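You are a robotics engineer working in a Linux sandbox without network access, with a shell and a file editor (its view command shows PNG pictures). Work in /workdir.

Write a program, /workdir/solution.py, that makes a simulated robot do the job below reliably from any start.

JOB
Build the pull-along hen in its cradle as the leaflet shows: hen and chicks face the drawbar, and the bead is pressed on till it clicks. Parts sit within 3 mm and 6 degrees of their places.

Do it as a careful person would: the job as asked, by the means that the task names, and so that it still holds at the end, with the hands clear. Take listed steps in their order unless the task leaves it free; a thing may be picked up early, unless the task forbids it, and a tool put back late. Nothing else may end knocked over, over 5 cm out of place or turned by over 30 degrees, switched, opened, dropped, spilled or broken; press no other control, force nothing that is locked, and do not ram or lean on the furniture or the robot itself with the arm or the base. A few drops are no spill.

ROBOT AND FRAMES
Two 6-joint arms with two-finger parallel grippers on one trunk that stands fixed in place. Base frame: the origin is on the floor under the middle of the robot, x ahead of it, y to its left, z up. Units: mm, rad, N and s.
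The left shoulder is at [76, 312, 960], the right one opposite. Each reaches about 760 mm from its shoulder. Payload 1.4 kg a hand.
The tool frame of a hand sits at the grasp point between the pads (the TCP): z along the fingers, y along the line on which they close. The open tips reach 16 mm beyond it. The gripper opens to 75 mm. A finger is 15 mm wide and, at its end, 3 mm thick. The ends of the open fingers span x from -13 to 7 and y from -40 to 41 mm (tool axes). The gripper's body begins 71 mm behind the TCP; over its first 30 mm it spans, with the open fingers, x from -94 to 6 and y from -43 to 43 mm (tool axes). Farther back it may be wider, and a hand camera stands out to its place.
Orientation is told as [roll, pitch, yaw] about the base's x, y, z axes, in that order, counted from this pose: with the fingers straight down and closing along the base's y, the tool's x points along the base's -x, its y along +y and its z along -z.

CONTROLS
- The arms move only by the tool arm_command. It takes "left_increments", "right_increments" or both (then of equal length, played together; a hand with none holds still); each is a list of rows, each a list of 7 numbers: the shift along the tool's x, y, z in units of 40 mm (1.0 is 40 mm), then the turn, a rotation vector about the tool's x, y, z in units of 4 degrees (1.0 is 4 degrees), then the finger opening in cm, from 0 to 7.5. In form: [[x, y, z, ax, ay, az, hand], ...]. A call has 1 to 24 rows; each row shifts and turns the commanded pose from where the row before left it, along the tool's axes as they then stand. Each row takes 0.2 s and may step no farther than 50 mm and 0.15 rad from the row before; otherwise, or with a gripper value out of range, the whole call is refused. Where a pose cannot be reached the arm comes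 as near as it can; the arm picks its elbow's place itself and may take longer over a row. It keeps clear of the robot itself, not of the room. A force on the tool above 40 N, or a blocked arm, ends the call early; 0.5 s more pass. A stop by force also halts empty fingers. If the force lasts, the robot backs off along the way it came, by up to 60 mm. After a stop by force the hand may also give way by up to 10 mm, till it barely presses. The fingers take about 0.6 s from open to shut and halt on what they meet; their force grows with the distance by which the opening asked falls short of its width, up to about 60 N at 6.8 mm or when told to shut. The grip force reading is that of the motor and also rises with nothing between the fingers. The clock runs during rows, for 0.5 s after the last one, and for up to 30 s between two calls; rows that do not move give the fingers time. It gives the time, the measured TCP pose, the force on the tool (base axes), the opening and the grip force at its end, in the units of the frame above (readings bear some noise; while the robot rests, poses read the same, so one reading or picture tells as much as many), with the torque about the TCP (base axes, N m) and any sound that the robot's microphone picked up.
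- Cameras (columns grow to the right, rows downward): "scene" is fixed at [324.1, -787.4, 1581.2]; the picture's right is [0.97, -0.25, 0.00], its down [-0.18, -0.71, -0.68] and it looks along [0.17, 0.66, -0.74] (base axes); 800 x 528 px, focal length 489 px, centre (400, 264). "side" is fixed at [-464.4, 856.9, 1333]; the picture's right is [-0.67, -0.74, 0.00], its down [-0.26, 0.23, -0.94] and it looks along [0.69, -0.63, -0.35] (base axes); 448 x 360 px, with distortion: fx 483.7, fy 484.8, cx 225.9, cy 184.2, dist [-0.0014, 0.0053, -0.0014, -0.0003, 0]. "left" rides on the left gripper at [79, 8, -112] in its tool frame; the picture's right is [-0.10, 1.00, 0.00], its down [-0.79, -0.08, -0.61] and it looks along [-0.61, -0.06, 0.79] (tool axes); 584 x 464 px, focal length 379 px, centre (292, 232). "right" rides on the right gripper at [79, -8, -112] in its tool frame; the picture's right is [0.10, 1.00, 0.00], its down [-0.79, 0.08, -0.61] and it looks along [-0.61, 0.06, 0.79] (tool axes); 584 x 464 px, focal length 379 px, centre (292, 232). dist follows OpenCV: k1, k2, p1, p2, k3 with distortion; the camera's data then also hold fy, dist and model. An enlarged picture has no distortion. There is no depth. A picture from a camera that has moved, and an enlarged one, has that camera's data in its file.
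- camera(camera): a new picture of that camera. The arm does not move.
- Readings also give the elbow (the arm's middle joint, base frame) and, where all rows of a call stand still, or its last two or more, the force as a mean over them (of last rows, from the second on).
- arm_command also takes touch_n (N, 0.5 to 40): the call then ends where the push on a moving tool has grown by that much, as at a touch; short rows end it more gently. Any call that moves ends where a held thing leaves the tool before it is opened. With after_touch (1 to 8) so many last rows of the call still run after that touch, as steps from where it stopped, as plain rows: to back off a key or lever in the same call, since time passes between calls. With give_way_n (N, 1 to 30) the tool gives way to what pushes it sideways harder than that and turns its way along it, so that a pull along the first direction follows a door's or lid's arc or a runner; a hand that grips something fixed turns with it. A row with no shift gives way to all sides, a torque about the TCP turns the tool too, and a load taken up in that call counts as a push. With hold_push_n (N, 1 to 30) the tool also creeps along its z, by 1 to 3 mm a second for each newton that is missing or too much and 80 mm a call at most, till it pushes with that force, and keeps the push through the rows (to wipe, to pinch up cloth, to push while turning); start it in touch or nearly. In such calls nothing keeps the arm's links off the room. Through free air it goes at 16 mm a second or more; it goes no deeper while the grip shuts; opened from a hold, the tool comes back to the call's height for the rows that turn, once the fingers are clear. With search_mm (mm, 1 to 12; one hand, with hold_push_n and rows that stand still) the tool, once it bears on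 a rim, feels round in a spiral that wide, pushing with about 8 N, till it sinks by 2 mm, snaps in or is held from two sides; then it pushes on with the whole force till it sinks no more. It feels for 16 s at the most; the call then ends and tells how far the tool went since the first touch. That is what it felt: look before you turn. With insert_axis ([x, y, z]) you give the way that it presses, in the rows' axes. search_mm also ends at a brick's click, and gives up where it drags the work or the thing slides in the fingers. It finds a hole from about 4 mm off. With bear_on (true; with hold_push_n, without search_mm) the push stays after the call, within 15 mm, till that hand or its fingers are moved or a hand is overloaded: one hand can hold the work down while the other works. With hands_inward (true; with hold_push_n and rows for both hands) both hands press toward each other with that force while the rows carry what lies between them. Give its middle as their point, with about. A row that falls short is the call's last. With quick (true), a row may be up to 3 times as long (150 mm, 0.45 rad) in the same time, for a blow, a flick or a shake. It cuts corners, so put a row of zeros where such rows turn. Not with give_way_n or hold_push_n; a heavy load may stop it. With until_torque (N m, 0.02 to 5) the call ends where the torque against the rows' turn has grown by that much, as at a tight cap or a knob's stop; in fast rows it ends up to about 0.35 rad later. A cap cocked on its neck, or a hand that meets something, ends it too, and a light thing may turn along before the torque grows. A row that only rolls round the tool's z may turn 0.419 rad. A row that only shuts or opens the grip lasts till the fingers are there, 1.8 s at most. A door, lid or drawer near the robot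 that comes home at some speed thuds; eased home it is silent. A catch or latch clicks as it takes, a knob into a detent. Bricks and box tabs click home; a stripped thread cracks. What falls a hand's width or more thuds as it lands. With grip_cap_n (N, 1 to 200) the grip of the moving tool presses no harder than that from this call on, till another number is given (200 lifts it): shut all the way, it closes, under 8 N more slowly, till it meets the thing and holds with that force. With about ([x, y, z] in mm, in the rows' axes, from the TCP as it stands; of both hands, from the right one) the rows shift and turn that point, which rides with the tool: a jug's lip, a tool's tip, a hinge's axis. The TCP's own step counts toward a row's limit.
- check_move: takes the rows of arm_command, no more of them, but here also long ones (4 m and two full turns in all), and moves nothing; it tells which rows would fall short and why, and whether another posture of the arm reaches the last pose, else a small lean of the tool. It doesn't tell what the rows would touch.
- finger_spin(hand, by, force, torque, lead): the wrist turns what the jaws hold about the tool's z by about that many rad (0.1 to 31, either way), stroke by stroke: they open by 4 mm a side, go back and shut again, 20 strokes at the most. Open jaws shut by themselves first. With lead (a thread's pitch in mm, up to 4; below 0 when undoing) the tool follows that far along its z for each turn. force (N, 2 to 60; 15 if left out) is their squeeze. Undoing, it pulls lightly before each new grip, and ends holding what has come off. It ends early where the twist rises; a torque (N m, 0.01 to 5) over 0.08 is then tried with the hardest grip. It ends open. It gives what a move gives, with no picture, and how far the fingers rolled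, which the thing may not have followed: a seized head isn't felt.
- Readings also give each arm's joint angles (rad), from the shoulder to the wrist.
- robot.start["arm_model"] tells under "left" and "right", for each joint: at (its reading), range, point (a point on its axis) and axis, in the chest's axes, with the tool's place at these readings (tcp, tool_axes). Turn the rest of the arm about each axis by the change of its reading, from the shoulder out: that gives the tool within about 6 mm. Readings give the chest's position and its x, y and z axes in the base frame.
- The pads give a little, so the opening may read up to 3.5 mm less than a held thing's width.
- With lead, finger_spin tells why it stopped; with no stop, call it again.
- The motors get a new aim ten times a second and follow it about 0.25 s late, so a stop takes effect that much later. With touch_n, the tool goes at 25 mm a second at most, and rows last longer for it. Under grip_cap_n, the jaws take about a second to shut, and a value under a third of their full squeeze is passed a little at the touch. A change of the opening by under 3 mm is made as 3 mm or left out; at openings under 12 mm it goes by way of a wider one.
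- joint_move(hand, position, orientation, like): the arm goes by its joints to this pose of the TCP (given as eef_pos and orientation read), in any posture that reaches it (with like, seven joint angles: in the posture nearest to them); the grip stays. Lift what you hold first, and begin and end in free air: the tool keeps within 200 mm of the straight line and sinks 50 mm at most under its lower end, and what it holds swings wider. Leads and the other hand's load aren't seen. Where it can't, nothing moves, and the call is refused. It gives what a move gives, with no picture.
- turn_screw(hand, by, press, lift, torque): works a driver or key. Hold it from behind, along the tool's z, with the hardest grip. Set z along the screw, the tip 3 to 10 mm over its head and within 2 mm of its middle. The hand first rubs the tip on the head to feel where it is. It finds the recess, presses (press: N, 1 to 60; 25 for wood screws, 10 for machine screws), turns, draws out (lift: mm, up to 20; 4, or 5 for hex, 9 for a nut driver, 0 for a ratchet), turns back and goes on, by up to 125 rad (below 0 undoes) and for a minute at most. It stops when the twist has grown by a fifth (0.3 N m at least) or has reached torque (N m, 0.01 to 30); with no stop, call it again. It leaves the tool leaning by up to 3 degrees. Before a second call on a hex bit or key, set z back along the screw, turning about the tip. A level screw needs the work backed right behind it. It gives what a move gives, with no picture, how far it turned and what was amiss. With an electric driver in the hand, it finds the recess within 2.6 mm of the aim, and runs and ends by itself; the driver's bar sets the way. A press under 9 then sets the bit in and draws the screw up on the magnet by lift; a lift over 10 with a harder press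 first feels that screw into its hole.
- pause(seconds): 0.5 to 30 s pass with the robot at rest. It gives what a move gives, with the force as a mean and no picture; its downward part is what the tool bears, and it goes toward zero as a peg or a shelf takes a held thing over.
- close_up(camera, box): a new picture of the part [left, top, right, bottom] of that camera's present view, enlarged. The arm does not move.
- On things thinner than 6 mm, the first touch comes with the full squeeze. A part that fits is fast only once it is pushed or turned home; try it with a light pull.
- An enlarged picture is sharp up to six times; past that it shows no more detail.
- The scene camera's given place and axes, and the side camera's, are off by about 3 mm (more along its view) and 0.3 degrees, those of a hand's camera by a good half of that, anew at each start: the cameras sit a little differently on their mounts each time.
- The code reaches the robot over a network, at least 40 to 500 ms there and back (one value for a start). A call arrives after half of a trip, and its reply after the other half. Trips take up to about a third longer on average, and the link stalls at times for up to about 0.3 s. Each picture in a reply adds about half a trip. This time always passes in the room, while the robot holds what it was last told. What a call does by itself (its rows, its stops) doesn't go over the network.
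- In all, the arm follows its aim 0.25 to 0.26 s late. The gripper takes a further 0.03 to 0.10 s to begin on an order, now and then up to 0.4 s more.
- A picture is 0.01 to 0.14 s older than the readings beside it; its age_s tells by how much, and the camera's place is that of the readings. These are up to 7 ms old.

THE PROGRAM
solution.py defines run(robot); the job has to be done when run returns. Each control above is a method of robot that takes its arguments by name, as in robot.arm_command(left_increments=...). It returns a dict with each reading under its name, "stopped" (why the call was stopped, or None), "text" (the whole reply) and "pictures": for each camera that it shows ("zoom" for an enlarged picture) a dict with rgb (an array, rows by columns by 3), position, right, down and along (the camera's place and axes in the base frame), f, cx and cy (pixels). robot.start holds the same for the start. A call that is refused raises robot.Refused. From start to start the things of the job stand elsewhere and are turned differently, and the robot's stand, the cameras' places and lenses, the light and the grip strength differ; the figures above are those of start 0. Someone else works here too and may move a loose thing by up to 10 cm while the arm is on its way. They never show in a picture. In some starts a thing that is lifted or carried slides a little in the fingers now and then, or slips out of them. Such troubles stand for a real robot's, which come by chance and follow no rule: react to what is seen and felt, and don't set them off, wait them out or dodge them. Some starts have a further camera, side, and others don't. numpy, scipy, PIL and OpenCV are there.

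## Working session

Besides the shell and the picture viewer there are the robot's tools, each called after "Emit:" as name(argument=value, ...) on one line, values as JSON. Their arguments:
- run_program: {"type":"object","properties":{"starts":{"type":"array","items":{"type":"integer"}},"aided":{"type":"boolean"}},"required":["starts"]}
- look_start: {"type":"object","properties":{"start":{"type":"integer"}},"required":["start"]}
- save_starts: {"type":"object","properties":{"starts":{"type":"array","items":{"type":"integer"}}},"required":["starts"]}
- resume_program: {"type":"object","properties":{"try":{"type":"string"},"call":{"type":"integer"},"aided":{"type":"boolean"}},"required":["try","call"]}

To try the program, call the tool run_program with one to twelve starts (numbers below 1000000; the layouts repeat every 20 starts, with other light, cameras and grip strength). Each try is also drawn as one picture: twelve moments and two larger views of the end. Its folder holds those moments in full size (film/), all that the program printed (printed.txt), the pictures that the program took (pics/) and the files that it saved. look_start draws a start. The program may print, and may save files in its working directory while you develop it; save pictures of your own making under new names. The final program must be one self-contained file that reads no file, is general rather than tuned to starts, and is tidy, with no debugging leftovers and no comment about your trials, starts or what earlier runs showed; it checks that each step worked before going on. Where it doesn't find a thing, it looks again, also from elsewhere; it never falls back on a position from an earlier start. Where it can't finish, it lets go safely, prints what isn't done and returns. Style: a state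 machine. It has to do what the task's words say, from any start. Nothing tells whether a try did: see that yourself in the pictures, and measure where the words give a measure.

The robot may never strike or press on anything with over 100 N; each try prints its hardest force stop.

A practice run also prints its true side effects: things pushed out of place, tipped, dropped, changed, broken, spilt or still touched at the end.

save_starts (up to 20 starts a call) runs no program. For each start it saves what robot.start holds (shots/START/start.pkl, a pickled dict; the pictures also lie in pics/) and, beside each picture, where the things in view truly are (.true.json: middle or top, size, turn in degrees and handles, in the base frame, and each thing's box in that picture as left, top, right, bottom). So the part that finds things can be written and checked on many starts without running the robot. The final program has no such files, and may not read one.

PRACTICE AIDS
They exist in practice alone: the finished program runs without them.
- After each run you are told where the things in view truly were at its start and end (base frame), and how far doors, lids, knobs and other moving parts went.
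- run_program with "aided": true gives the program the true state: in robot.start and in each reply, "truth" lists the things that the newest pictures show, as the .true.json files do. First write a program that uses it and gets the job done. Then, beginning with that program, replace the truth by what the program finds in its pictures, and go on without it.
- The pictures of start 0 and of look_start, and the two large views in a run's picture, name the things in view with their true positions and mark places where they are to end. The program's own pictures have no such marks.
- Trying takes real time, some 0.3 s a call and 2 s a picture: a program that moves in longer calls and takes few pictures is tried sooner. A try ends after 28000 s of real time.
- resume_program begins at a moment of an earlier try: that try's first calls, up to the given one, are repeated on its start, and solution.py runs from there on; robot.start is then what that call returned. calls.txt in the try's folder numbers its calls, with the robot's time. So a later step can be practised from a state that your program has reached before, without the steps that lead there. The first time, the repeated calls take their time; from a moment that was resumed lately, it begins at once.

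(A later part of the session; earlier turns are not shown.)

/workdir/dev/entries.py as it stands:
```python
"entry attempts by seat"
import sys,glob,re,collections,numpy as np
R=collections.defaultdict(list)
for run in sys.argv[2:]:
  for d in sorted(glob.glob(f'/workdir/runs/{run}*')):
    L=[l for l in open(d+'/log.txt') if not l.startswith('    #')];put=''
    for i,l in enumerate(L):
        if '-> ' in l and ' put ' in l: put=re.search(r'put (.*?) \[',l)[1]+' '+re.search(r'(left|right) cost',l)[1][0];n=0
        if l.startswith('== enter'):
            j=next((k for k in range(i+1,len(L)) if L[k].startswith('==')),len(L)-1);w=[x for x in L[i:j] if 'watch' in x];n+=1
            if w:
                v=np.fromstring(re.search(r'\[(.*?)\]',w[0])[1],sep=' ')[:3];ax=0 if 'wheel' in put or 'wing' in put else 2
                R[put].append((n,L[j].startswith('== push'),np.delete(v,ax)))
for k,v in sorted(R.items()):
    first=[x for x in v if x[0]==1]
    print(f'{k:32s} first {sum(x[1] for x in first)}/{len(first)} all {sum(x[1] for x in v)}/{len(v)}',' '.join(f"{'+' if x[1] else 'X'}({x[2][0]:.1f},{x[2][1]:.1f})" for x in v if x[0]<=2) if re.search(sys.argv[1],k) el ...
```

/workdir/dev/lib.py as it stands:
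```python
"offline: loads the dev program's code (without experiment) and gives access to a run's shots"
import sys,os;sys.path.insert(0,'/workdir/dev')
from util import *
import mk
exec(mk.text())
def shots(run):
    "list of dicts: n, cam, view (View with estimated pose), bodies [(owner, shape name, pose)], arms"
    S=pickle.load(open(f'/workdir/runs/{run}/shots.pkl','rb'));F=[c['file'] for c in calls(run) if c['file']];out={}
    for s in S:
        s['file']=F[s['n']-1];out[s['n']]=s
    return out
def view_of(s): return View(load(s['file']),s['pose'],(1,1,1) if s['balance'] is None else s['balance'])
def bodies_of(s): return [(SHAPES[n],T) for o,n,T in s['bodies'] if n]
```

```bash
cd /workdir; cat src/j_route.py; 
```

```text
# ---------------------------------------------------------------- the kit

PERCHES = {"wheel": 12.0, "pin": 15.0, "wing": 8.0}
SHORTS = {"pin": (0, 4, 6, 8), "wing": (0, 3, 6, 8)}


class Seat:
    """A place for a part on its host. The part leaves it along out, after depth mm.

    Where working at it would roll the chassis, hold tells on which side to press the chassis down.
    """

    def __init__(self, name, kind, host, at, out, depth, hold=0):
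        self.name, self.kind, self.host, self.local = name, kind, host, frame(at)
        self.local_out, self.depth, self.hold = out, depth, hold
        self.shorts = SHORTS.get(kind, (0,))
        self.whole, self.part, self.done = self, None, False

    @cached_property
    def perch(self):
        """The outer end of the seat, where a part can wait for a better grip or the other hand."""
        short = PERCHES[self.kind]
        perch = Seat(self.name, self.kind, self.host, self.local[:3, 3] + short * self.local_out,
                     self.local_out, self.depth - short, self.hold)
        perch.shorts, perch.whole = (0,), self
        return perch

    @property
    def pose(self):
        return self.host.pose @ self.local

    @property
    def middle(self):
        return place(self.pose, SHAPES[self.kind].middle)

    @property
    def out(self):
        return self.host.pose[:3, :3] @ self.local_out

    def receive(self, part, play, short=0.0):
        part.put(self.host, shifted(self.local, short * self.local_out), play)
        part.seat, self.part = self, part

    def way_from(self, poses):
        """The shift that takes a part from some pose in this seat to just outside it."""
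        short = (poses[..., :3, 3] - self.pose[:3, 3]) @ self.out
        return np.multiply.outer(np.maximum(self.depth - short, 0) + HOVER, self.out)

    def variants(self, leaning):
        """Poses in which a part may be let go here, and their costs."""
        leans = [(np.eye(3), 0.0)]
        if leaning:
            leans += [(turn(side * axis, 2.5), 2.5) for axis in np.eye(3) for side in (1, -1)]
        found = [(shifted(self.pose @ frame(R=lean), self.out * short) @ likeness, 2 * np.sqrt(short) + cost)
                 for short in self.shorts for lean, cost in leans for likeness in likenesses(self.kind)]
        return map(np.array, zip(*found))

    def entered(self, pose):
        short, aside, _ = self.misfit(pose)
        return short < self.depth - 2.2 and aside < 2.5

    def misfit(self, pose):
        """How far a part at some pose is short of this seat and beside it (mm), and turned (degrees)."""
        relative = inv(self.pose) @ pose
        step = offset(np.eye(4), relative @ inv(nearest_likeness(self.kind, relative)))
        turned = np.cross(step[3:], self.local_out) if self.kind in ROUND else step[3:]
        return (step[:3] @ self.local_out, np.linalg.norm(np.cross(step[:3], self.local_out)),
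                np.linalg.norm(turned) / DEGREE)


def way_out(seat, pose):
    return 20 * Z if seat is None else seat.way_from(pose)


def leaflet(chassis, hen):
    """The seats in the leaflet's order."""
    corners = [(f"{end} {name}", side, y) for end, y in zip(("rear", "front"), AXLES[::-1])
               for name, side in (("right", 1), ("left", -1))]
    return [
        *(Seat(name + " wheel", "wheel", chassis, (41.3 * side, y, AXLE_HEIGHT), side * X, 43.6)
          for name, side, y in corners),
        *(Seat(name + " linchpin", "pin", chassis, (PIN_HOLE * side, y, -23.7), Z, 21, -side)
          for name, side, y in corners),
        Seat("drawbar", "bar", chassis, (0, POST, 0), Z, 20),
        Seat("bead", "bead", chassis, (0, POST, 10.1), Z, 10),
        Seat("hen", "hen", chassis, (0, HEN_SLOT, 0), Z, 16),
        *(Seat(name + " wing", "wing", hen, (15.6 * side, np.mean(PEGS), PEG_HEIGHT), side * X, 14.3, side)
          for name, side in (("right", 1), ("left", -1))),
        *(Seat(kind + " feather", kind, hen, (0, *FEATHER_SOCKETS[kind]), Z, 14.3) for kind in ("blue", "orange", "teal")),
        Seat("comb", "comb", hen, (0, *COMB_SOCKET), Z, 11),
        *(Seat(name + " chick", "chick", chassis, (0, y, 0), Z, 15.6)
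          for name, y in zip(("first", "second", "third"), CHICK_SLOTS)),
    ]


# For each tray: the kind of each part, its place, and how deep it stands in the tray.
TRAY_LAYOUT = {
    "tray1": [("wheel", (x, y, 32.5), 12.5) for x in (0, 70) for y in (0, -94)]
             + [("pin", (-75, y, 6), 11) for y in (25, -23, -71, -119)],
    "tray2": [("hen", (0.8, -6.3, 21.9), 16), ("teal", (-74.1, 77.5, 21.9), 14),
              ("orange", (-74.1, 9.5, 21.9), 14), ("blue", (-74.2, -57.8, 21.9), 14),
              ("comb", (-149.1, 69.2, 21.9), 11)]
             + [("wing", (-149.3, y, 24.4), 16) for y in (4.8, -71.2)]
             + [("chick", (-219.3, y, 21.9), 15.6) for y in (65, -3, -71.1)],
}
CHASSIS_TOP, IN_SLOT = 796.7, spread(0.5, 1.5)


def unpack(cell):
    """Enters the kit's things in the cell, not yet found, and gives the leaflet's seats."""
    cradle = cell.add("cradle", None, frame(CHASSIS_TOP * Z), STILL)
    cell.chassis = cell.add("chassis", cradle, frame(), spread([0.7, 0.7, 0.05], [0.02, 0.02, 0.15]))
    for name, layout in TRAY_LAYOUT.items():
        tray = cell.add(name, None, frame(TABLE * Z), STILL)
        for kind, at, depth in layout:
            Seat("tray", kind, tray, at, Z, depth).receive(cell.add(kind, tray, frame(), IN_SLOT), IN_SLOT)
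    for kind in ("bar", "bead"):
        cell.add(kind, None, frame(TABLE * Z), STILL)
    for thing in cell.things:
        thing.found = thing.handled = thing.parent is not None
    return leaflet(cell.chassis, next(thing for thing in cell.things if thing.kind == "hen"))


# ---------------------------------------------------------------- choosing routes

RELAY_COST, HANDOVER_COST, UNHELD_COST, FAIR_COST = 6.0, 5.0, 6.0, 13.0


@lru_cache(None)
def hand_as_obstacle(gap):
    return Obstacles(hand_bodies(np.eye(4), gap), in_cell=False)


def room_between_hands(relative, giver_widths, taker_widths):
    """Clearance while one hand comes in and the other leaves; relative is the taker seen from the giver."""
    room = np.zeros(len(relative))
    for width in np.unique(np.round(giver_widths)):
        chosen = np.round(giver_widths) == width
        tools, shut = relative[chosen], taker_widths[chosen] - 1.5
        holding, leaving = hand_as_obstacle(width - 1.5), hand_as_obstacle(width + LEAVING_PLAY)
        room[chosen] = least_room(
            [(holding, tools, shut)]
            + [(holding, tools @ frame(-back * Z), shut + 1.5 + TAKING_PLAY) for back in (0, 12, BACK_OFF)]
            + [(leaving, frame(back * Z) @ tools, shut) for back in (0, 12, BACK_OFF)], 1.5)
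    return room


class Move:
    """The next thing to do with a part, and the cost of the whole route that it begins.

    The arm takes the part with this grip: where it lies, or from the other hand, which first goes to
    the meeting pose. With no grip, the arm holds the part and leaves it at this pose in the seat.
    """

    def __init__(self, cost=np.inf, arm=None, grip=None, width=None, meeting=None, seat=None, pose=None):
        self.cost, self.arm, self.grip, self.width = cost, arm, grip, width
        self.meeting, self.seat, self.pose = meeting, seat, pose


def draw(costs, count):
    """Numbers drawn at random, the cheap ones more often."""
    odds = np.exp((costs.min() - costs) / 2)
    return np.random.default_rng(len(costs)).choice(len(costs), count, p=odds / odds.sum())


def grip_pairs(holds, wanted, kind):
    """Pairs of grips that leave each other room: the hold's number, the other grip, its width, their cost."""
    turns = likenesses(kind)
    picks = np.c_[draw(holds.costs, 15000), draw(wanted.costs, 15000)[::-1], draw(np.zeros(len(turns)), 15000)]
    hold, want, twin = np.unique(picks, axis=0).T
    grips, cost = turns[twin] @ wanted.frames[want], holds.costs[hold] + wanted.costs[want]
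    relative = np.linalg.inv(holds.frames)[hold] @ grips
    palms = hand_balls(relative, 0 * cost)[:, HAND[:, 4] == 0]
    good = np.nonzero(hand_as_obstacle(30).clearance(palms[:, ::2], BULK_ROOM + 6) > BULK_ROOM + 5)[0]
    good = good[np.argsort(cost[good])[:4000]]
    room = room_between_hands(relative[good], holds.widths[hold[good]], wanted.widths[want[good]])
    cost[good] += 8 * np.exp(-room / 2.5)
    good = good[room > 1.5]
    return hold[good], grips[good], wanted.widths[want[good]], cost[good]


def handovers(giver, holds, wanted, kind, obstacles, most):
    """The best moves by which the other hand gets a wanted grip, by the number of the giver's hold."""
    found = {}
    if not (len(holds.costs) and len(wanted.costs)):
        return found
    hold, grips, widths, costs = grip_pairs(holds, wanted, kind)
    if not len(costs):
        return found
    random = np.random.default_rng(0)
    tools = frames(random.uniform([380, -160, 830], [480, 120, 930], (15000, 3)),
                   Rotation.random(15000, random_state=0).as_matrix())
    effort = strain(giver, tools) + (tools[:, 2, 3] - 830) / 90 + np.where(tools[:, 2, 2] < 0.3, 0, np.inf)
    at, pair = draw(2 * effort, 60000), draw(costs, 60000)
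    takers = tools[at] @ (np.linalg.inv(holds.frames)[hold] @ grips)[pair]
    cost = costs[pair] + effort[at] + strain(giver.other, takers) + HANDOVER_COST
    fresh = (k for k in np.argsort(cost)[:np.isfinite(cost).sum()] if hold[pair[k]] not in found)
    for k in itertools.islice(fresh, 5 * most + 300):
        hands = [(giver, tools[at[k]]), (giver.other, takers[k])]
        if between_balls(*(bulk_balls(*hand) for hand in hands)) > BULK_ROOM and all(
                obstacles.clearance(balls, 20) > 15 and room_at_trunk(balls[:len(HAND)]) > 15
                for balls in (arm_balls(arm, T @ frame(-back * Z), 50) for arm, T in hands for back in (0, 70))):
            found[hold[pair[k]]] = Move(cost[k], giver.other, grips[pair[k]], widths[pair[k]], tools[at[k]])
            if len(found) == most:
                break
    return found


class Routes:
    """Works out how a part can get to a seat, with things as they stand."""

    def __init__(self, cell, part, least):
        self.cell, self.part, self.least = cell, part, least
        self.grips = grips_for(part.kind)
        self.obstacles, self.holder, self.stops = cell.obstacles(cell.riding_on(part)), part.holder, {}
        if self.holder:
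            self.hold = Grips([inv(part.local)], [self.holder.gap + 1.5], [0.0])

    def taking(self, arm, seat):
        """With no seat, the part is taken where it is."""
        if (arm, seat) not in self.stops:
            pose, home = (seat.pose, seat) if seat else (self.part.pose, self.part.seat)
            self.stops[arm, seat] = Stop(arm, self.grips, pose @ likenesses(self.part.kind), 0,
                                         way_out(home, pose), TAKING_PLAY, self.obstacles, self.least)
        return self.stops[arm, seat]

    def leaving(self, arm, seat, grips):
        if (arm, seat, grips) not in self.stops:
            poses, costs = seat.variants(leaning=grips is not self.grips)
            self.stops[arm, seat, grips] = Stop(arm, grips, poses, costs, seat.way_from(poses), LEAVING_PLAY,
                                                self.obstacles, self.least)
        return self.stops[arm, seat, grips]

    def unheld(self, arm, seat, side, tool):
        """Whether work at a seat leaves the other hand no room to hold the chassis down, where it should."""
        return bool(seat and seat.hold) and holding_pose(self.cell, arm.other, side * seat.hold, [tool]) is None

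    def carried(self, source, seat, limit):
        """The best way for one arm to take the part and leave it in a seat."""
        best = Move(limit)
        for arm in self.cell.arms.values():
            if self.holder is arm and source is None:
                grips, stops = self.hold, [self.leaving(arm, seat, self.hold)]
            elif (source or not self.holder) and np.isfinite(self.taking(arm, source).cost).any():
                grips, stops = self.grips, [self.taking(arm, source), self.leaving(arm, seat, self.grips)]
            else:
                continue
            cost, grip, chosen = best_grip(grips, stops, best.cost)
            if np.isinf(cost):
                continue
            poses, tool = [stop.poses[k] for stop, k in zip(stops, chosen)], grips.frames[grip]
            cost += UNHELD_COST * self.unheld(arm, seat, 1, poses[-1] @ tool)
            if cost < best.cost and len(stops) == 1:
                best = Move(cost, arm, seat=seat, pose=inv(seat.pose) @ poses[0])
            elif cost < best.cost and not self.unheld(arm, source or self.part.seat, -1, poses[0] @ tool):
                best = Move(cost, arm, likenesses(self.part.kind)[chosen[0]] @ tool, grips.widths[grip])
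        return best if best.arm else Move()

    def relayed(self, relay, seat, limit):
        """The same by way of another seat."""
        onward = self.carried(relay, seat, limit - RELAY_COST)
        if not onward.arm:
            return Move()
        move = self.carried(None, relay, limit - RELAY_COST - onward.cost)
        move.cost += onward.cost + RELAY_COST
        return move

    def passed(self, giver, seat, twice):
        """The same from hand to hand, once or there and back."""
        kind = self.part.kind
        holds = self.hold if self.holder else self.taking(giver, None).workable()
        if not len(holds.costs):
            return Move()
        wanted = self.leaving(giver if twice else giver.other, seat, self.grips).workable()
        if twice:
            back = handovers(giver.other, self.grips, wanted, kind, self.obstacles, 120)
            wanted = Grips(self.grips.frames[[*back]], self.grips.widths[[*back]], [*map(cost_of, back.values())])
        for hold, move in handovers(giver, holds, wanted, kind, self.obstacles, 1).items():
            if self.holder:
                return move
            return Move(move.cost, giver, likenesses(kind)[holds.origins[hold]] @ holds.frames[hold], holds.widths[hold])
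        return Move()

    def first_move(self, seat, relays, limit=np.inf):
        """Longer routes are only looked into while no short one comes at a fair cost."""
        givers = [self.holder] if self.holder else self.cell.arms.values()
        best = self.carried(None, seat, limit)
        for relay in relays:
            if best.cost > FAIR_COST:
                best = min(best, self.relayed(relay, seat, min(best.cost, limit)), key=cost_of)
        for twice in (False, True):
            if min(best.cost, limit) > FAIR_COST + (1 + twice) * HANDOVER_COST:
                best = min([best] + [self.passed(giver, seat, twice) for giver in givers], key=cost_of)
        return best


def cost_of(move):
    return move.cost


def flank(hen, wings, side):
    """How far one side of the hen stands out with its wing home, and how far it does now."""
    for seat in wings:
        if seat.hold == side:
            home = abs(seat.local[0, 3]) + seat.part.shape.points[:, 0].max()
            return home, home + seat.misfit(seat.part.pose)[0]
    return HEN_FLANK, HEN_FLANK


def squeezing_grips(middle, width):
    """Grips across the hen, in its frame, that bear on the wings and pass clear of the pegs and the head."""
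    pegs = np.array([(0, y, PEG_HEIGHT) for y in PEGS])
    tools = np.array([frame(pegs.mean(0) + (middle, y, z), tool_axes(slanted(angle), side * X)) @ frame([0, 0, 6 - TIP])
                      for y in range(-20, 21, 4) for z in range(0, 13, 3) for angle in range(180, 361, 6)
                      for side in (1, -1)])
    x, _, z = np.moveaxis([place(inv(tool), pegs) for tool in tools], -1, 0)
    back, front, _, _ = finger_at(z)
    room = np.max([z - TIP, x - front, 0.74 * (back - x)], 0).min(1)
    pads = (tools @ [0, 0, TIP - 6, 1])[:, 1:3] - pegs.mean(0)[1:]
    cost = np.linalg.norm(pads, axis=1) / 5 + 8 * np.exp(-(room - 3.5) / 1.5)
    palms = hand_balls(tools, np.zeros(len(tools)))[:, HAND[:, 4] == 0]
    good = (room > 5.5) & (Obstacles([(SHAPES["hen"], np.eye(4))], in_cell=False).clearance(palms, 12) > 9)
    return Grips(tools[good], np.full(good.sum(), width), cost[good])


def laying_pose(cell, part):
    """A tool pose that lays the held part on a free place of the table, as flat as may be."""
    arm, random, count = part.holder, np.random.default_rng(0), 6000
    tools = frames(random.uniform([390, -260, 0], [450, 120, 0], (count, 3)),
                   Rotation.random(count, random_state=0).as_matrix())
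    hand = hand_balls(tools, np.full(count, arm.gap + PAD_GIVE + TAKING_PLAY))
    heights = (tools @ part.local)[:, 2] @ np.c_[part.shape.sparse, np.ones(len(part.shape.sparse))].T
    tools[:, 2, 3] = TABLE + 1 - np.minimum(heights.min(1), (hand[..., 2] - hand[..., 3]).min(1) - 2)
    cost = strain(arm, tools, 25 * Z) + tools[:, 2, 3] + heights.max(1) / 2 + heights.mean(1) / 2
    obstacles = cell.obstacles([part])
    for k in np.argsort(cost)[:min(200, np.isfinite(cost).sum())]:
        around = np.r_[place(tools[k] @ part.local, part.shape.middle)[:2], TABLE + 10]
        if (obstacles.coarse.query(around)[0] > part.shape.radius + 25
                and obstacles.clearance(hand_balls(shifted(tools[k], 6 * Z), arm.gap + 2 * TAKING_PLAY)) > 5):
            return tools[k]
    raise Setback(f"there is no room to lay the {part.kind} down")
```

```bash
cd /workdir; dev/v 036_start24 880 1021 | head -150
```

```text
= route 886 p292
 -> right wing right cost 18.8 grip w 38.3 dir [0.4 0.8 -0.4] MEET
= reach 886 p292
= grasp 892 p294
 in hand [0.9 0.5 0.6 -8.4 0.1 0.8] gap 36.1 width 38.3
= route 905 p298
 -> right wing left cost 27.0 grip w 9.8 dir [0 -0.8 -0.4] MEET
= reach 905 p298
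= grasp 911 p300
 in hand [-1. 0 -0.9 0.1 -2.0 0] gap 9.7 width 9.8
= route 923 p304
 -> right wing right cost 18.9 grip w 38.8 dir [0.4 0.7 -0.4] MEET
= reach 923 p304
= grasp 929 p306
 in hand [1.2 0.8 0.6 1.0 2.6 -1.1] gap 36.3 width 38.8
= route 941 p310
 -> right wing right cost 15.2 put right wing [8. 0 0 0 0 0]
= approach 941 p310
 watch [22.9 -0.7 24.4 0.2 -2.8 3.1] hold [-1.4 -0.7 0.3 0 0 3.1] ch [-0.6 1.0 0]
= line_up 948 p312
 watch [17.2 0.6 -1.2 0.1 0.4 0.3] hold [-1.5 -0.5 0.1 -0.1 0 3.2] ch [-0.6 1.0 0]
= enter 950 p314
 advance F 2.0 -> [9.5 -0.6 2.3 0.4 -0.3 0.1] read [9.6 1.3 -2.5]
 watch [14.1 -0.3 -1.4 0.4 4.3 0.2] hold [-1.6 -0.4 0.1 -0.3 0 3.2] ch [-0.9 0.5 0]
= line_up 956 p316
 watch [15.8 -2.0 3.0 0.1 -4.9 -0.3] hold [-0.9 -1.9 0.5 -0.3 -0.3 3.] ch [-0.7 0.5 0]
 watch [20.4 -0.3 1.0 -0.2 -0.4 0.2] hold [-1.0 -2.2 0.7 -0.7 -0.4 3.1] ch [-0.7 0.6 0]
= enter 962 p320
 advance F 2.0 -> [9.7 -0.3 3.0 0.1 -0.5 0.4] read [4.9 1.6 -1.9]
 watch [13.8 -0.3 -1.0 0 4.1 0.4] hold [-1.1 -2.2 0.7 -0.7 -0.4 3.1] ch [-0.9 0.3 0]
= line_up 971 p322
 watch [15.7 1.2 3.7 0 -4.8 0] hold [-1.0 -2.1 0.8 -0.9 -0.6 3.0] ch [-0.8 0.4 0]
 watch [20.1 1.6 1.5 -0.2 0 0.3] hold [-1.0 -1.9 0.9 -1.1 -0.5 3.2] ch [-0.7 0.4 0]
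= enter 977 p326
 advance F 2.0 -> [10.0 0.1 2.3 0.6 -0.5 0.4] read [8.9 2.9 -1.7]
 watch [13.6 0.5 -0.8 0.5 3.5 0.4] hold [-1.1 -1.9 0.9 -1.2 -0.6 3.2] ch [-0.8 0.2 0]
= line_up 983 p328
 watch [14.3 -0.5 3.8 0.1 -3.7 -0.8] hold [-1.5 -1.3 0.9 -1.4 -0.6 2.3] ch [-0.7 0.3 0]
 watch [18.2 -0.6 0.6 -0.3 -0.3 0.6] hold [-1.3 -1.0 0.9 -1.6 -0.5 3.1] ch [-0.7 0.3 0]
= enter 989 p332
 advance F 2.0 -> [9.5 -0.8 0.7 0.2 -0.4 0.1] read [8.8 1.2 -2.4]
 watch [13.7 -1.1 -3.1 0 4.1 0.1] hold [-1.5 -0.7 0.8 -1.8 -0.3 3.2] ch [-0.9 0.3 0]
= line_up 996 p334
 watch [14.9 1.7 3.5 -0.4 -3.7 0.4] hold [-1.6 0.5 0.5 -2.3 0 3.5] ch [-0.7 0.4 0]
 watch [18.5 0 1.4 -0.2 0.5 0] hold [-1.9 0.8 0.5 -2.6 0.1 3.5] ch [-0.7 0.4 0]
= enter 1002 p338
 advance F 2.0 -> [8.8 0.4 2.3 0.2 -0.6 0] read [6.8 1.2 -2.4]
 watch [13.8 0 -1.8 0.1 4.5 0] hold [-1.5 0.9 0.6 -2.7 0.2 3.4] ch [-0.6 0.2 0]
= line_up 1008 p340
 watch [14.2 -0.7 2.6 0 -5.7 -0.1] hold [-1.7 0.6 0.7 -2.8 0 3.2] ch [-0.6 0.3 0]
 watch [19.2 -0.1 0.9 0.1 0.6 0.3] hold [-2.0 0.8 0.7 -2.9 0.2 3.4] ch [-0.6 0.3 0]
= enter 1014 p344
 advance F 2.0 -> [9.4 -0.5 0.7 0.3 -0.7 0.5] read [3.4 0.2 -1.1]
 watch [13.7 -1.0 -2.3 0.4 3.4 0.4] hold [-2.0 1.0 0.7 -2.8 0.2 3.4] ch [-0.8 0.3 0]
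ENTER: the wing does not go in
= recover 1021 p346
Not done: right wing, left wing, blue feather, orange feather, teal feather, comb, first chick, second chick, third chick
```

```bash
cd /workdir; cat dev/show.py; sed -n 1,151p src/d_parts.py | grep -n -i -A12 "def wing\|PEGS\b" | head -70; dev/v 036_start26 900 1113 | grep -v "^= " | cut -c1-130 | head -70
```

```text
"python3 show.py run out cols scale n[:u0,v0,u1,v1][r] ... ; r = raw"
from lib import *
run,out,cols,s=sys.argv[1],sys.argv[2],int(sys.argv[3]),float(sys.argv[4]);S=shots(run);ims=[]
for a in sys.argv[5:]:
    raw=a.endswith('r');a=a.rstrip('r').split(':');sh=S[int(a[0])];v=view_of(sh)
    im=overlay(v,bodies_of(sh),s,[] if raw else None)
    if a[1:]:
        u0,v0,u1,v1=[int(float(x)*s) for x in a[1].split(',')];im=im[v0:v1,u0:u1].copy()
    cv2.putText(im,f"{a[0]} {sh['cam']}",(4,14),0,.5,(255,255,0),1);ims.append(im)
tile(ims,cols,out)
8:PEGS, PEG_HEIGHT, HEN_FLANK = (17.8, -8.2), 46.2, 10.4
9-COMB_SOCKET, FEATHER_SOCKETS = (39.9, 122.0), {"teal": (-9.1, 78.1), "orange": (-27.1, 78.1), "blue": (-45.1, 78.1)}
10-BAR_THICKNESS, PIN_LENGTH = 9.9, 35.0
11-
12-HEN_BREAST = [(27.3, 0), (26.2, 10.3), (40.1, 18.5), (51.9, 33.4), (57.8, 52.5), (57.8, 71.7), (55.8, 88.5),
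13-              (59.8, 98.9), (58.9, 113.3), (52.9, 122)]
14-HEN_NECK = [(26.8, 122), (21.9, 110.2), (18.8, 95.2), (11.8, 83.2), (1.7, 78.1)]
15-HEN_RUMP = [(-59.1, 78.1), (-58.3, 52.8), (-52.3, 33.3), (-40.3, 18.1), (-26.3, 10.3), (-28.2, 0)]
16-WING = [(25.9, -9.1), (27, 4.6), (20.5, 15.5), (6.5, 18.9), (-12.7, 13.3), (-30.4, 13.2), (-21.9, -8.9),
17-        (-9.9, -17.9), (15.9, -18)]
18-CHICK = [(9.7, 0), (17.2, 6.2), (18.5, 16.3), (15.7, 24.2), (18, 33.8), (18.6, 37.7), (14.4, 44.4), (6.7, 46.5),
19-         (-0.3, 43), (-3.3, 35.6), (-2.3, 26.7), (-11.3, 23.8), (-21.3, 27), (-19.2, 16.5), (-17.5, 8.5), (-12.2, 0)]
20-COMB = [(13.6, 0), (19.2, 9.5), (17.3, 15.4), (12.3, 16.4), (7.2, 12.5), (5.3, 20.4), (0.3, 23.4), (-4.6, 20.4),
--
86:    for y in PEGS:
87-        add_studs(shape, y, PEG_HEIGHT, 3.5, HEN_FLANK, 25, 1.2, 16)
88-    upright("dark", circle(45.2, 104.9, 2.9, 12), HEN_FLANK + 0.1, shape=shape)
89-    upright("yellow", [(59, 112.5), (72.7, 105.3), (59.8, 99.7)], 4, shape=shape)
90-    return upright("red", [(59.6, 98.7), (63.3, 97.5), (66.5, 89.6), (61.9, 84.4), (56.2, 88.1)], 3, shape=shape)
91-
92-
93-def chick_shape():
94-    shape = upright("yellow", CHICK + tenon(18, 15.4), 7, 1)
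95-    upright("dark", circle(10.6, 37.2, 1.6, 10), 7.1, shape=shape)
96-    return upright("orange", [(18.1, 38.2), (24.9, 34.9), (18, 32.4)], 3, shape=shape)
97-
98-
 -> right wing right cost 18.9 put right wing [6. 0 0 -2.5 0 0]
 watch [13.9 -0.4 3.5 -1.7 -4.4 -0.2] hold [0 0 0.1 0.1 0 0] ch [-0.4 0.2 0]
 watch [17.5 0.6 0.7 -2.4 -0.2 0.3] hold [-0.1 -0.1 0.2 0.2 0 0] ch [-0.4 0.1 0]
 advance F 2.0 -> [9.3 0 1.6 -2.4 -0.3 0.1] read [1.5 0.9 -2.]
 watch [13.8 -0.9 -2.4 -2.5 4.4 0.2] hold [-0.2 -0.2 0.3 0.2 0 0] ch [-1.1 0.3 0]
 watch [14.8 0.8 4.3 -1.6 -5.3 -0.1] hold [0 0.2 0.3 0 0 0] ch [-0.7 0.3 0]
 watch [19.0 0.5 1.1 -2.5 0 0.4] hold [-0.2 0.3 0.3 -0.1 0 0.1] ch [-0.6 0.4 0]
 advance F 2.0 -> [9.5 -0.2 3.3 -2.2 -0.6 0.2] read [4.9 0.6 0.1]
 watch [13.9 -0.8 0.1 -2.2 3.4 0.3] hold [-0.2 0.3 0.4 0 0 0] ch [-0.6 0.4 0]
 watch [14.7 0.3 1.8 -1.9 -4.1 0] hold [-0.1 0.8 0.4 0 0.1 0.1] ch [-0.6 0.4 0]
 watch [19.6 1.1 1.1 -2.7 -0.3 0.1] hold [-0.2 0.6 0.4 0 0 0.2] ch [-0.5 0.4 0]
 advance F 2.0 -> [9.3 1.1 3.5 -2.3 0.1 0.4] read [9.9 2. -2.9]
 watch [13.8 0.5 -0.2 -2.6 5.0 0.4] hold [-0.3 0.5 0.6 -0.1 0 0] ch [-1.0 0.6 0]
 watch [15.3 -0.2 3.3 -2.0 -4.8 0.3] hold [-0.1 1.0 0.6 -0.2 0 0.1] ch [-0.7 0.5 0]
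 watch [18.8 -0.5 0.6 -2.7 0.5 0] hold [-0.3 1.0 0.6 -0.2 0.1 0.2] ch [-0.6 0.5 0]
 advance F 2.0 -> [8.5 -1.5 1.0 -2.1 0 0] read [10.4 1.9 -3.7]
 watch [13.9 -2.1 -3.2 -2.4 5.5 0.1] hold [0.2 0.8 0.7 -0.2 0.1 0.2] ch [-0.8 0.4 0]
 watch [13.7 -0.7 5.1 -2.1 -4.9 -0.4] hold [-0.2 1.3 0.7 -0.3 0 0.1] ch [-0.7 0.4 0]
 watch [18.2 0.2 3.2 -2.5 -0.1 0.2] hold [-0.3 1.3 0.8 -0.2 0 0.2] ch [-0.6 0.4 0]
 advance F 2.0 -> [9.8 -0.5 1.9 -2.3 0 0] read [9.1 0.9 -3.]
 watch [13.7 -1.0 -1.6 -2.4 4.3 0] hold [-0.4 1.3 0.9 -0.2 0 0.1] ch [-0.7 0.5 0]
 watch [14.7 0 0.4 -2.4 -4.1 0.1] hold [-0.2 1.7 0.8 -0.6 0.1 0.2] ch [-0.6 0.4 0]
 watch [19.5 0.1 0.2 -2.5 -0.1 0] hold [-0.3 1.6 0.8 -0.7 0.1 0.4] ch [-0.6 0.4 0]
 advance F 2.0 -> [8.7 -0.8 1.3 -2.2 -0.3 0.3] read [-0.6 0.3 0.5]
 watch [13.6 -1.2 -1.9 -2.4 4.5 0.2] hold [-0.4 1.5 1.0 -0.8 0 0] ch [-1.2 0.5 0]
ENTER: the wing does not go in
 -> right wing right cost 23.8 put right wing [6. 0 0 0 0 -2.5]
 watch [24.1 -5.1 -2.3 -5.8 4.2 0.5] hold [-0.1 -4.7 0.4 -3.3 0 0] ch [-0.9 0.4 0]
 -> right wing left cost 28.7 grip w 9.8 dir [0 -0.7 -0.7] MEET
 in hand [-1.7 0 0.6 0.4 0.1 0.1] gap 9.6 width 9.8
 -> right wing right cost 20.7 grip w 38.3 dir [0.4 0.7 -0.4] MEET
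 in hand [1.6 0.8 1.0 -6.8 -0.3 1.0] gap 35.8 width 38.3
 -> right wing right cost 22.7 put right wing [8. 0 0 -2.5 0 0]
 watch [16.4 1.1 26.9 -2.1 -5.8 0.3] hold [-2.6 -0.6 0.1 0 0.9 0.6] ch [-0.9 0.3 0]
 watch [17.7 1.0 0.5 -2.1 -0.1 -0.1] hold [-2.5 -0.9 0.3 0.1 1.0 0] ch [-0.9 0.2 0]
 advance F 2.0 -> [9.5 -1.0 0.9 -2.1 0.1 0.2] read [0.1 0.8 -2.3]
 watch [13.1 2.0 -3.4 -2.1 5.6 0.8] hold [-3.0 1.6 0.2 -0.1 1.7 0.3] ch [-1.2 -0.4 0]
 watch [13.5 0 2.1 -1.7 -4.3 -1.3] hold [-3.5 1.9 0.3 0 1.9 -0.8] ch [-0.7 0 0]
 -> right wing right cost 23.4 put right wing [6. 0 0 0 0 -2.5]
 watch [14.3 0.1 2.0 -1.6 -4.6 -1.] hold [0.8 0.1 0 0.1 -0.3 0.3] ch [-0.7 0 0]
 watch [18.3 1.0 1.4 0 -0.3 -2.1] hold [0.6 0 0 0.1 -0.3 0.5] ch [-0.7 0 0]
 advance F 2.0 -> [10.0 -0.7 0.8 0.4 -0.2 -2.2] read [11.2 3.1 -2.3]
 watch [13.9 -1.0 -2.0 0.2 3.5 -2.6] hold [0.6 0.1 -0.1 0.1 -0.4 0.3] ch [-0.8 0.1 0]
 watch [16.9 0.8 3.1 1.2 -4.4 -2.3] hold [0.6 0 -0.1 0.6 -0.2 0.4] ch [-0.6 0.1 0]
 watch [19.4 0 -0.2 0.4 0.2 -2.3] hold [0.7 -0.4 0.1 1.2 -0.3 0.5] ch [-0.5 0.1 0]
 advance F 2.0 -> [9.1 -1.0 2.1 0.2 -0.7 -2.4] read [6.2 1.3 -1.7]
 watch [14.2 -1.8 -1.5 0.2 4. -2.4] hold [1.2 -0.5 0.2 1.5 -0.4 0.5] ch [-0.5 0.3 0]
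 watch [14.1 1.1 2.5 0.3 -3.7 -2.6] hold [0.8 -0.5 0.2 1.6 -0.5 0.4] ch [-0.5 0.2 0]
 watch [18.1 1.5 1.0 0 -0.3 -2.3] hold [0.8 -0.7 0.3 1.5 -0.5 0.6] ch [-0.5 0.1 0]
 advance F 2.0 -> [9.2 -0.1 2.0 0.2 -0.4 -2.3] read [9.4 1.7 -3.2]
 watch [14.2 -0.2 -2.3 0.1 4.8 -2.2] hold [1.3 -0.7 0.4 1.7 -0.6 0.6] ch [-1. 0 0]
 watch [14.2 -1.9 3.5 0 -4.7 -2.7] hold [0.9 -0.7 0.6 0.8 -0.9 0.6] ch [-0.7 0 0]
 watch [18.8 -0.7 2.9 -0.8 -0.9 -2.2] hold [0.9 -0.9 0.9 0 -1.1 0.4] ch [-0.6 0 0]
 watch [19.3 -0.5 0.2 -0.7 -0.2 -2.6] hold [0.8 -1.0 1.1 -0.7 -1.2 0.4] ch [-0.6 0 0]
 advance F 2.0 -> [9.5 -1.5 2.8 0.1 -0.4 -2.2] read [3.4 0.6 -1.]
 watch [14.1 -2.0 -0.1 -0.1 3.9 -2.3] hold [0.6 -1.1 1.2 -0.8 -1.2 0.3] ch [-0.9 0.1 0]
 watch [14.7 0.2 4.0 0 -4.3 -2.4] hold [0.9 -0.8 1.3 -1.5 -1.2 0.5] ch [-0.7 0.1 0]
 watch [19.0 0.7 1.7 -0.3 -0.1 -2.5] hold [0.8 -0.8 1.4 -1.8 -1.3 0.5] ch [-0.6 0.1 0]
 advance F 2.0 -> [8.3 -0.4 1.8 0 -0.6 -1.9] read [-3.6 -1.5 1.3]
 watch [14.2 -1.0 -1.9 -0.1 4.9 -1.8] hold [1.3 -0.9 1.7 -1.8 -1.3 0.5] ch [-1.1 0 0]
 watch [14.3 -0.6 2.7 0.3 -5.2 -3.0] hold [0.9 -0.4 1.6 -2.2 -1.4 0.4] ch [-0.8 0.1 0]
 watch [18.5 0.1 1.3 -0.2 -0.4 -2.0] hold [0.8 -0.5 1.7 -2.4 -1.4 0.3] ch [-0.7 0.1 0]
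 advance F 2.0 -> [9.4 -0.8 -1.0 0 -0.4 -2.5] read [1.2 0 -1.]
 watch [13.7 -1.1 -4.4 -0.1 4.2 -2.6] hold [0.2 -0.4 1.7 -2.5 -1.3 0.3] ch [-1.6 0.1 0]
ENTER: the wing does not go in
```

```bash
cd /workdir; cat src/g_arm.py; python3 dev/entries.py wing 036_start9 036_start11 035_start7 2>&1 | tail -20
```

```text
# ---------------------------------------------------------------- moving

ARM_FOOT = np.array([60.0, 300.0, 0.0])
MID_POSTURE = np.array([0.3, 0.7, 1.2, 0.9, 1.57, 0.0])
JOINT_ZERO_SIGMA = np.array([1.0, 1.0, 1.0, 2.5, 2.5, 3.0]) * DEGREE
JOINT_WANDER = np.array([0.04, 0.03, 0.03, 0.05, 0.07, 0.06]) * DEGREE
JOINT_SAG = np.array([0.0, 1.05, 0.5, -0.5, 0.0, 0.0]) * DEGREE
JOINT_PLAY = 0.125 * DEGREE
JOINT_FRICTION = np.array([0.05, 0.27, 0.18, 0.34, 0.27, 0.25]) * DEGREE
JOINT_STIFFNESS = np.array([420e3, 420e3, 420e3, 14e3, 11.5e3, 10e3])
LINK_GIVE, FLEX_DOUBT = np.array([0.05, 0.05, 0.03, 0.3, 0.5, 0.5]) * DEGREE / 1000, spread(0.1, 0.07)
FOOT_TILT, WRIST_SAG = -1.75 * DEGREE, 0.85 * DEGREE
ROW_UNITS = np.array([40, 40, 40, 4 * DEGREE, 4 * DEGREE, 4 * DEGREE])
WIDE_OPEN, BLOCKED = 75.0, 10.0


class Setback(Exception):
    """A step did not go as planned."""


class Impasse(Setback):
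    """A step cannot be done as planned, however often it is tried."""


class Arm:
    """One arm. Its poses are where the tool truly is: the readings, less the errors learnt so far."""

    def __init__(self, robot, belief, side):
        self.robot, self.belief, self.side = robot, belief, side
        foot = robot.start["chest position"] + ARM_FOOT * [1, 1 if side == "left" else -1, 1]
        self.chain = Chain(side, np.round(foot))
        self.index = belief.add(np.r_[JOINT_WANDER, JOINT_ZERO_SIGMA, np.full(12, 0.35 * DEGREE),
                                      spread(4, 0.3), spread(1.5, 0.25), spread(1.5, 0.25)])
        self.flex = belief.add(np.zeros(6))
        self.q, self.play, self.other = None, 0.0, None
        self.pressing, self.escape, self.mishaps = False, None, []
        self.heard, self.idle_force = "", 6.0
        self.note(robot.start)
        self.opening, self.home, self.aim = min(self.gap, WIDE_OPEN), self.q, self.read

    def note(self, reply):
        axes = Rotation.from_euler("xyz", reply[self.side + "_orientation"]).as_matrix() @ HAND_DOWN
        self.read = frame(reply[self.side + "_eef_pos"], axes)
        self.gap, self.force = reply[self.side + "_finger_gap"], np.linalg.norm(reply[self.side + "_ft_force"])
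        q = self.chain.solve(self.read)[0]
        if self.q is not None:
            self.play = np.clip(self.play + q[0] - self.q[0], -JOINT_PLAY, JOINT_PLAY)
            keep = np.exp(-np.abs(q - self.q).max() / 0.15)
            self.belief.fade(self.index[:6], keep, JOINT_WANDER * np.sqrt(1 - keep ** 2))
        self.q = q

    def _model(self, q, play):
        """The true tool frame as seen from the read one, and its twist for each error."""
        x = self.belief.x[self.index]
        _, axes, read = self.chain.joints(q)
        waves = np.array([np.ones(6), np.ones(6), np.sin(q) - np.sin(MID_POSTURE),
                          np.cos(q) - np.cos(MID_POSTURE)])
        bent = q + JOINT_SAG + (x[:24].reshape(4, 6) * waves).sum(0)
        bent[0] -= play
        bent[4] += WRIST_SAG * (read[1, 2] * -axes[4, 0] + read[0, 2] * axes[4, 1])
        points, axes, T = self.chain.joints(bent)
        screws = np.c_[np.cross(points, axes), axes].T
        mounts = [frame(points[0])] + [frame(points[k], tool_axes(points[k] - points[k - 1], axes[1]))
                                       for k in (2, 4)]
        columns = np.hstack([screws * wave for wave in waves] + [twists(M) for M in mounts])
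        twist = columns[:, 24:] @ x[24:] + columns[:, 28] * FOOT_TILT
        true = frame(T[:3, 3] + twist[:3] + np.cross(twist[3:], T[:3, 3]), rot(twist[3:]) @ T[:3, :3])
        return inv(read) @ true, columns

    @property
    def pose(self):
        return nudged(self.read @ self._model(self.q, self.play)[0], self.belief.x[self.flex])

    def rows(self):
        rows = np.zeros((6, len(self.belief.x)))
        rows[:, self.index], rows[:, self.flex] = self._model(self.q, self.play)[1], twists(self.pose)
        return rows

    def pose_at(self, q):
        return self.chain.tool(q) @ self._model(q, 0.0)[0]

    def reading_for(self, T, play=0.0, rounds=3):
        read = T
        for _ in range(rounds):
            read = T @ inv(self._model(self.chain.solve(read)[0], play)[0])
        return read

    def solve(self, T):
        """Joint readings for a true pose, and the room left to the arm's limits."""
        return self.chain.solve(self.reading_for(T, rounds=2))

    def reach(self, tools):
        """The same, more roughly, for many poses at once."""
        x = self.belief.x[self.index]
        foot = frame(self.chain.foot)
        lean = nudged(foot, x[24:30] + [0, 0, 0, 0, FOOT_TILT, 0]) @ inv(foot)
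        return self.chain.solve(inv(lean) @ tools, x[6:12] + JOINT_SAG)

    def _send(self, steps, **options):
        rows = [[*(step / ROW_UNITS), self.opening / 10] for step in steps]
        reply = self.robot.arm_command(**{self.side + "_increments": rows}, **options)
        self.note(reply)
        self.other.note(reply)
        self.heard += reply["text"]
        if reply["stopped"] or "would meet" in reply["text"]:
            self.aim, self.pressing = self.read, False
            self._bend(np.zeros(6), 2.0)
            raise Setback(f"the {self.side} arm was stopped: {reply['stopped'] or 'too near the robot'}")

    def _bend(self, torque, doubt):
        """The links bend under the joints' torque, which the readings do not show."""
        self.belief.fade(self.flex, 0, FLEX_DOUBT * doubt)
        self.belief.x[self.flex] = offset(self.chain.tool(self.q), self.chain.tool(self.q - torque * LINK_GIVE))

    def drive(self, readings, pace=30.0, pressing=False):
        """Moves through poses given as readings, by at most pace mm a row, and comes to rest.

        Each joint is led by its friction. The next move makes up for a share of what this one
        misses, unless the tool is pressing.
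        """
        postures = self.chain.solve(np.array(readings))[0]
        leads = np.diff(postures, axis=0, prepend=[self.q]).clip(-JOINT_FRICTION, JOINT_FRICTION)
        here, steps = self.aim, []
        for goal in map(self.chain.tool, postures + leads):
            distance, angle = apart(here, goal)
            count = int(max(1, np.ceil(max(distance / pace, angle / min(8.0, pace / 4 + 0.5)))))
            way = [between(here, goal, k / count) for k in range(count + 1)]
            steps += [offset(a, b) for a, b in zip(way, way[1:])]
            here = goal
        share = 0.0 if pressing else np.interp(apart(self.aim, here)[0], (10, 100), (0.35, 0.7))
        steps += [np.zeros(6)]
        for first in range(0, len(steps), 24):
            self._send(steps[first:first + 24])
        self.aim = nudged(here, share * offset(self.chain.tool(postures[-1]), self.read))
        self.pressing = pressing
        self._bend(np.zeros(6), 3.0 * pressing)

    def go(self, *poses, **how):
        """Moves in straight lines, taking up the play of the first joint."""
        headings = np.diff([self.q[0] - self.play] + [self.solve(T)[0][0] for T in poses])
        plays = np.clip(2 * headings, -JOINT_PLAY, JOINT_PLAY)
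        self.drive([self.reading_for(T, play) for T, play in zip(poses, plays)], **how)

    def miss(self, T, point=(0, 0, 0)):
        """How far a point on the tool is from where it would be at T."""
        return place(self.pose, point) - place(T, point)

    def settle(self, T, within, point=(0, 0, 0), axes=None):
        """Goes to a pose until it lands near enough along some axes, asking less each time."""
        axes = T[:3, :3] if axes is None else axes
        for slack in np.linspace(1, 3.5, 10):
            if self.force > self.idle_force + BLOCKED:
                self.pressing = True
                raise Setback(f"the {self.side} hand has met something")
            if np.linalg.norm(self.miss(T, point) @ axes / within) < slack and apart(self.pose, T)[1] < 1.2 * slack:
                return
            self.go(T, pace=5)
        raise Setback(f"the {self.side} hand does not get to its place")

    def press(self, T, force, point=(0, 0, 0), pace=6.0):
        """Aims beyond a pose by as much as the joints give when a point on the tool exerts a force."""
        q = self.chain.solve(self.reading_for(T, self.play))[0]
        points, axes, read = self.chain.joints(q)
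        torque = np.cross(axes, place(read, point) - points) @ force
        self.drive([self.chain.tool(q + torque / JOINT_STIFFNESS + torque * LINK_GIVE)], pace=pace, pressing=True)
        self._bend(torque, 3.0 + np.linalg.norm(force))

    def relax(self):
        """Stops pressing."""
        if self.pressing:
            self.drive([self.reading_for(self.pose, self.play)])

    def get_clear(self):
        """Stops pressing and leaves close quarters by the way noted on entering them."""
        self.relax()
        escape, self.escape = self.escape, None
        if escape is not None:
            self.go(shifted(self.pose, escape), pace=6)

    def spread_to(self, opening):
        self.opening = float(np.clip(opening, 0, WIDE_OPEN))
        self._send([np.zeros(6)], grip_cap_n=200)

    def shut(self, force):
        self.opening = 0.0
        self._send([np.zeros(6)], grip_cap_n=force)
        self._send([np.zeros(6)] * 2)
drawbar l                        first 3/3 all 3/3 
first chick r                    first 3/3 all 3/3 
front left linchpin l            first 1/3 all 3/5 
front left wheel PERCH l         first 1/2 all 2/3 
front left wheel l               first 3/3 all 3/3 
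front right linchpin l           first 3/3 all 3/3 
front right wheel l              first 2/3 all 3/4 
hen r                            first 3/4 all 3/4 
left wing l                      first 2/3 all 3/5 +(-0.2,-0.6) +(0.0,0.3) X(-0.7,-1.3) X(-0.4,-1.0)
orange feather r                 first 2/3 all 3/4 
rear left linchpin PERCH l       first 1/1 all 1/1 
rear left linchpin r             first 3/3 all 3/3 
rear left wheel PERCH l          first 2/2 all 2/2 
rear left wheel l                first 3/3 all 3/3 
rear right linchpin r            first 2/3 all 3/4 
rear right wheel r               first 3/3 all 3/3 
right wing l                     first 2/3 all 3/4 +(1.0,-0.4) X(0.9,-0.1) +(0.1,-0.3) +(0.1,0.3)
second chick r                   first 3/3 all 3/3 
teal feather r                   first 2/4 all 3/13 
third chick r                    first 3/3 all 3/3 
```

```bash
cd /workdir/dev; python3 show.py 036_start24 /tmp/a.png 2 1 312 313 314 315; echo
```

```text
(no output)
```

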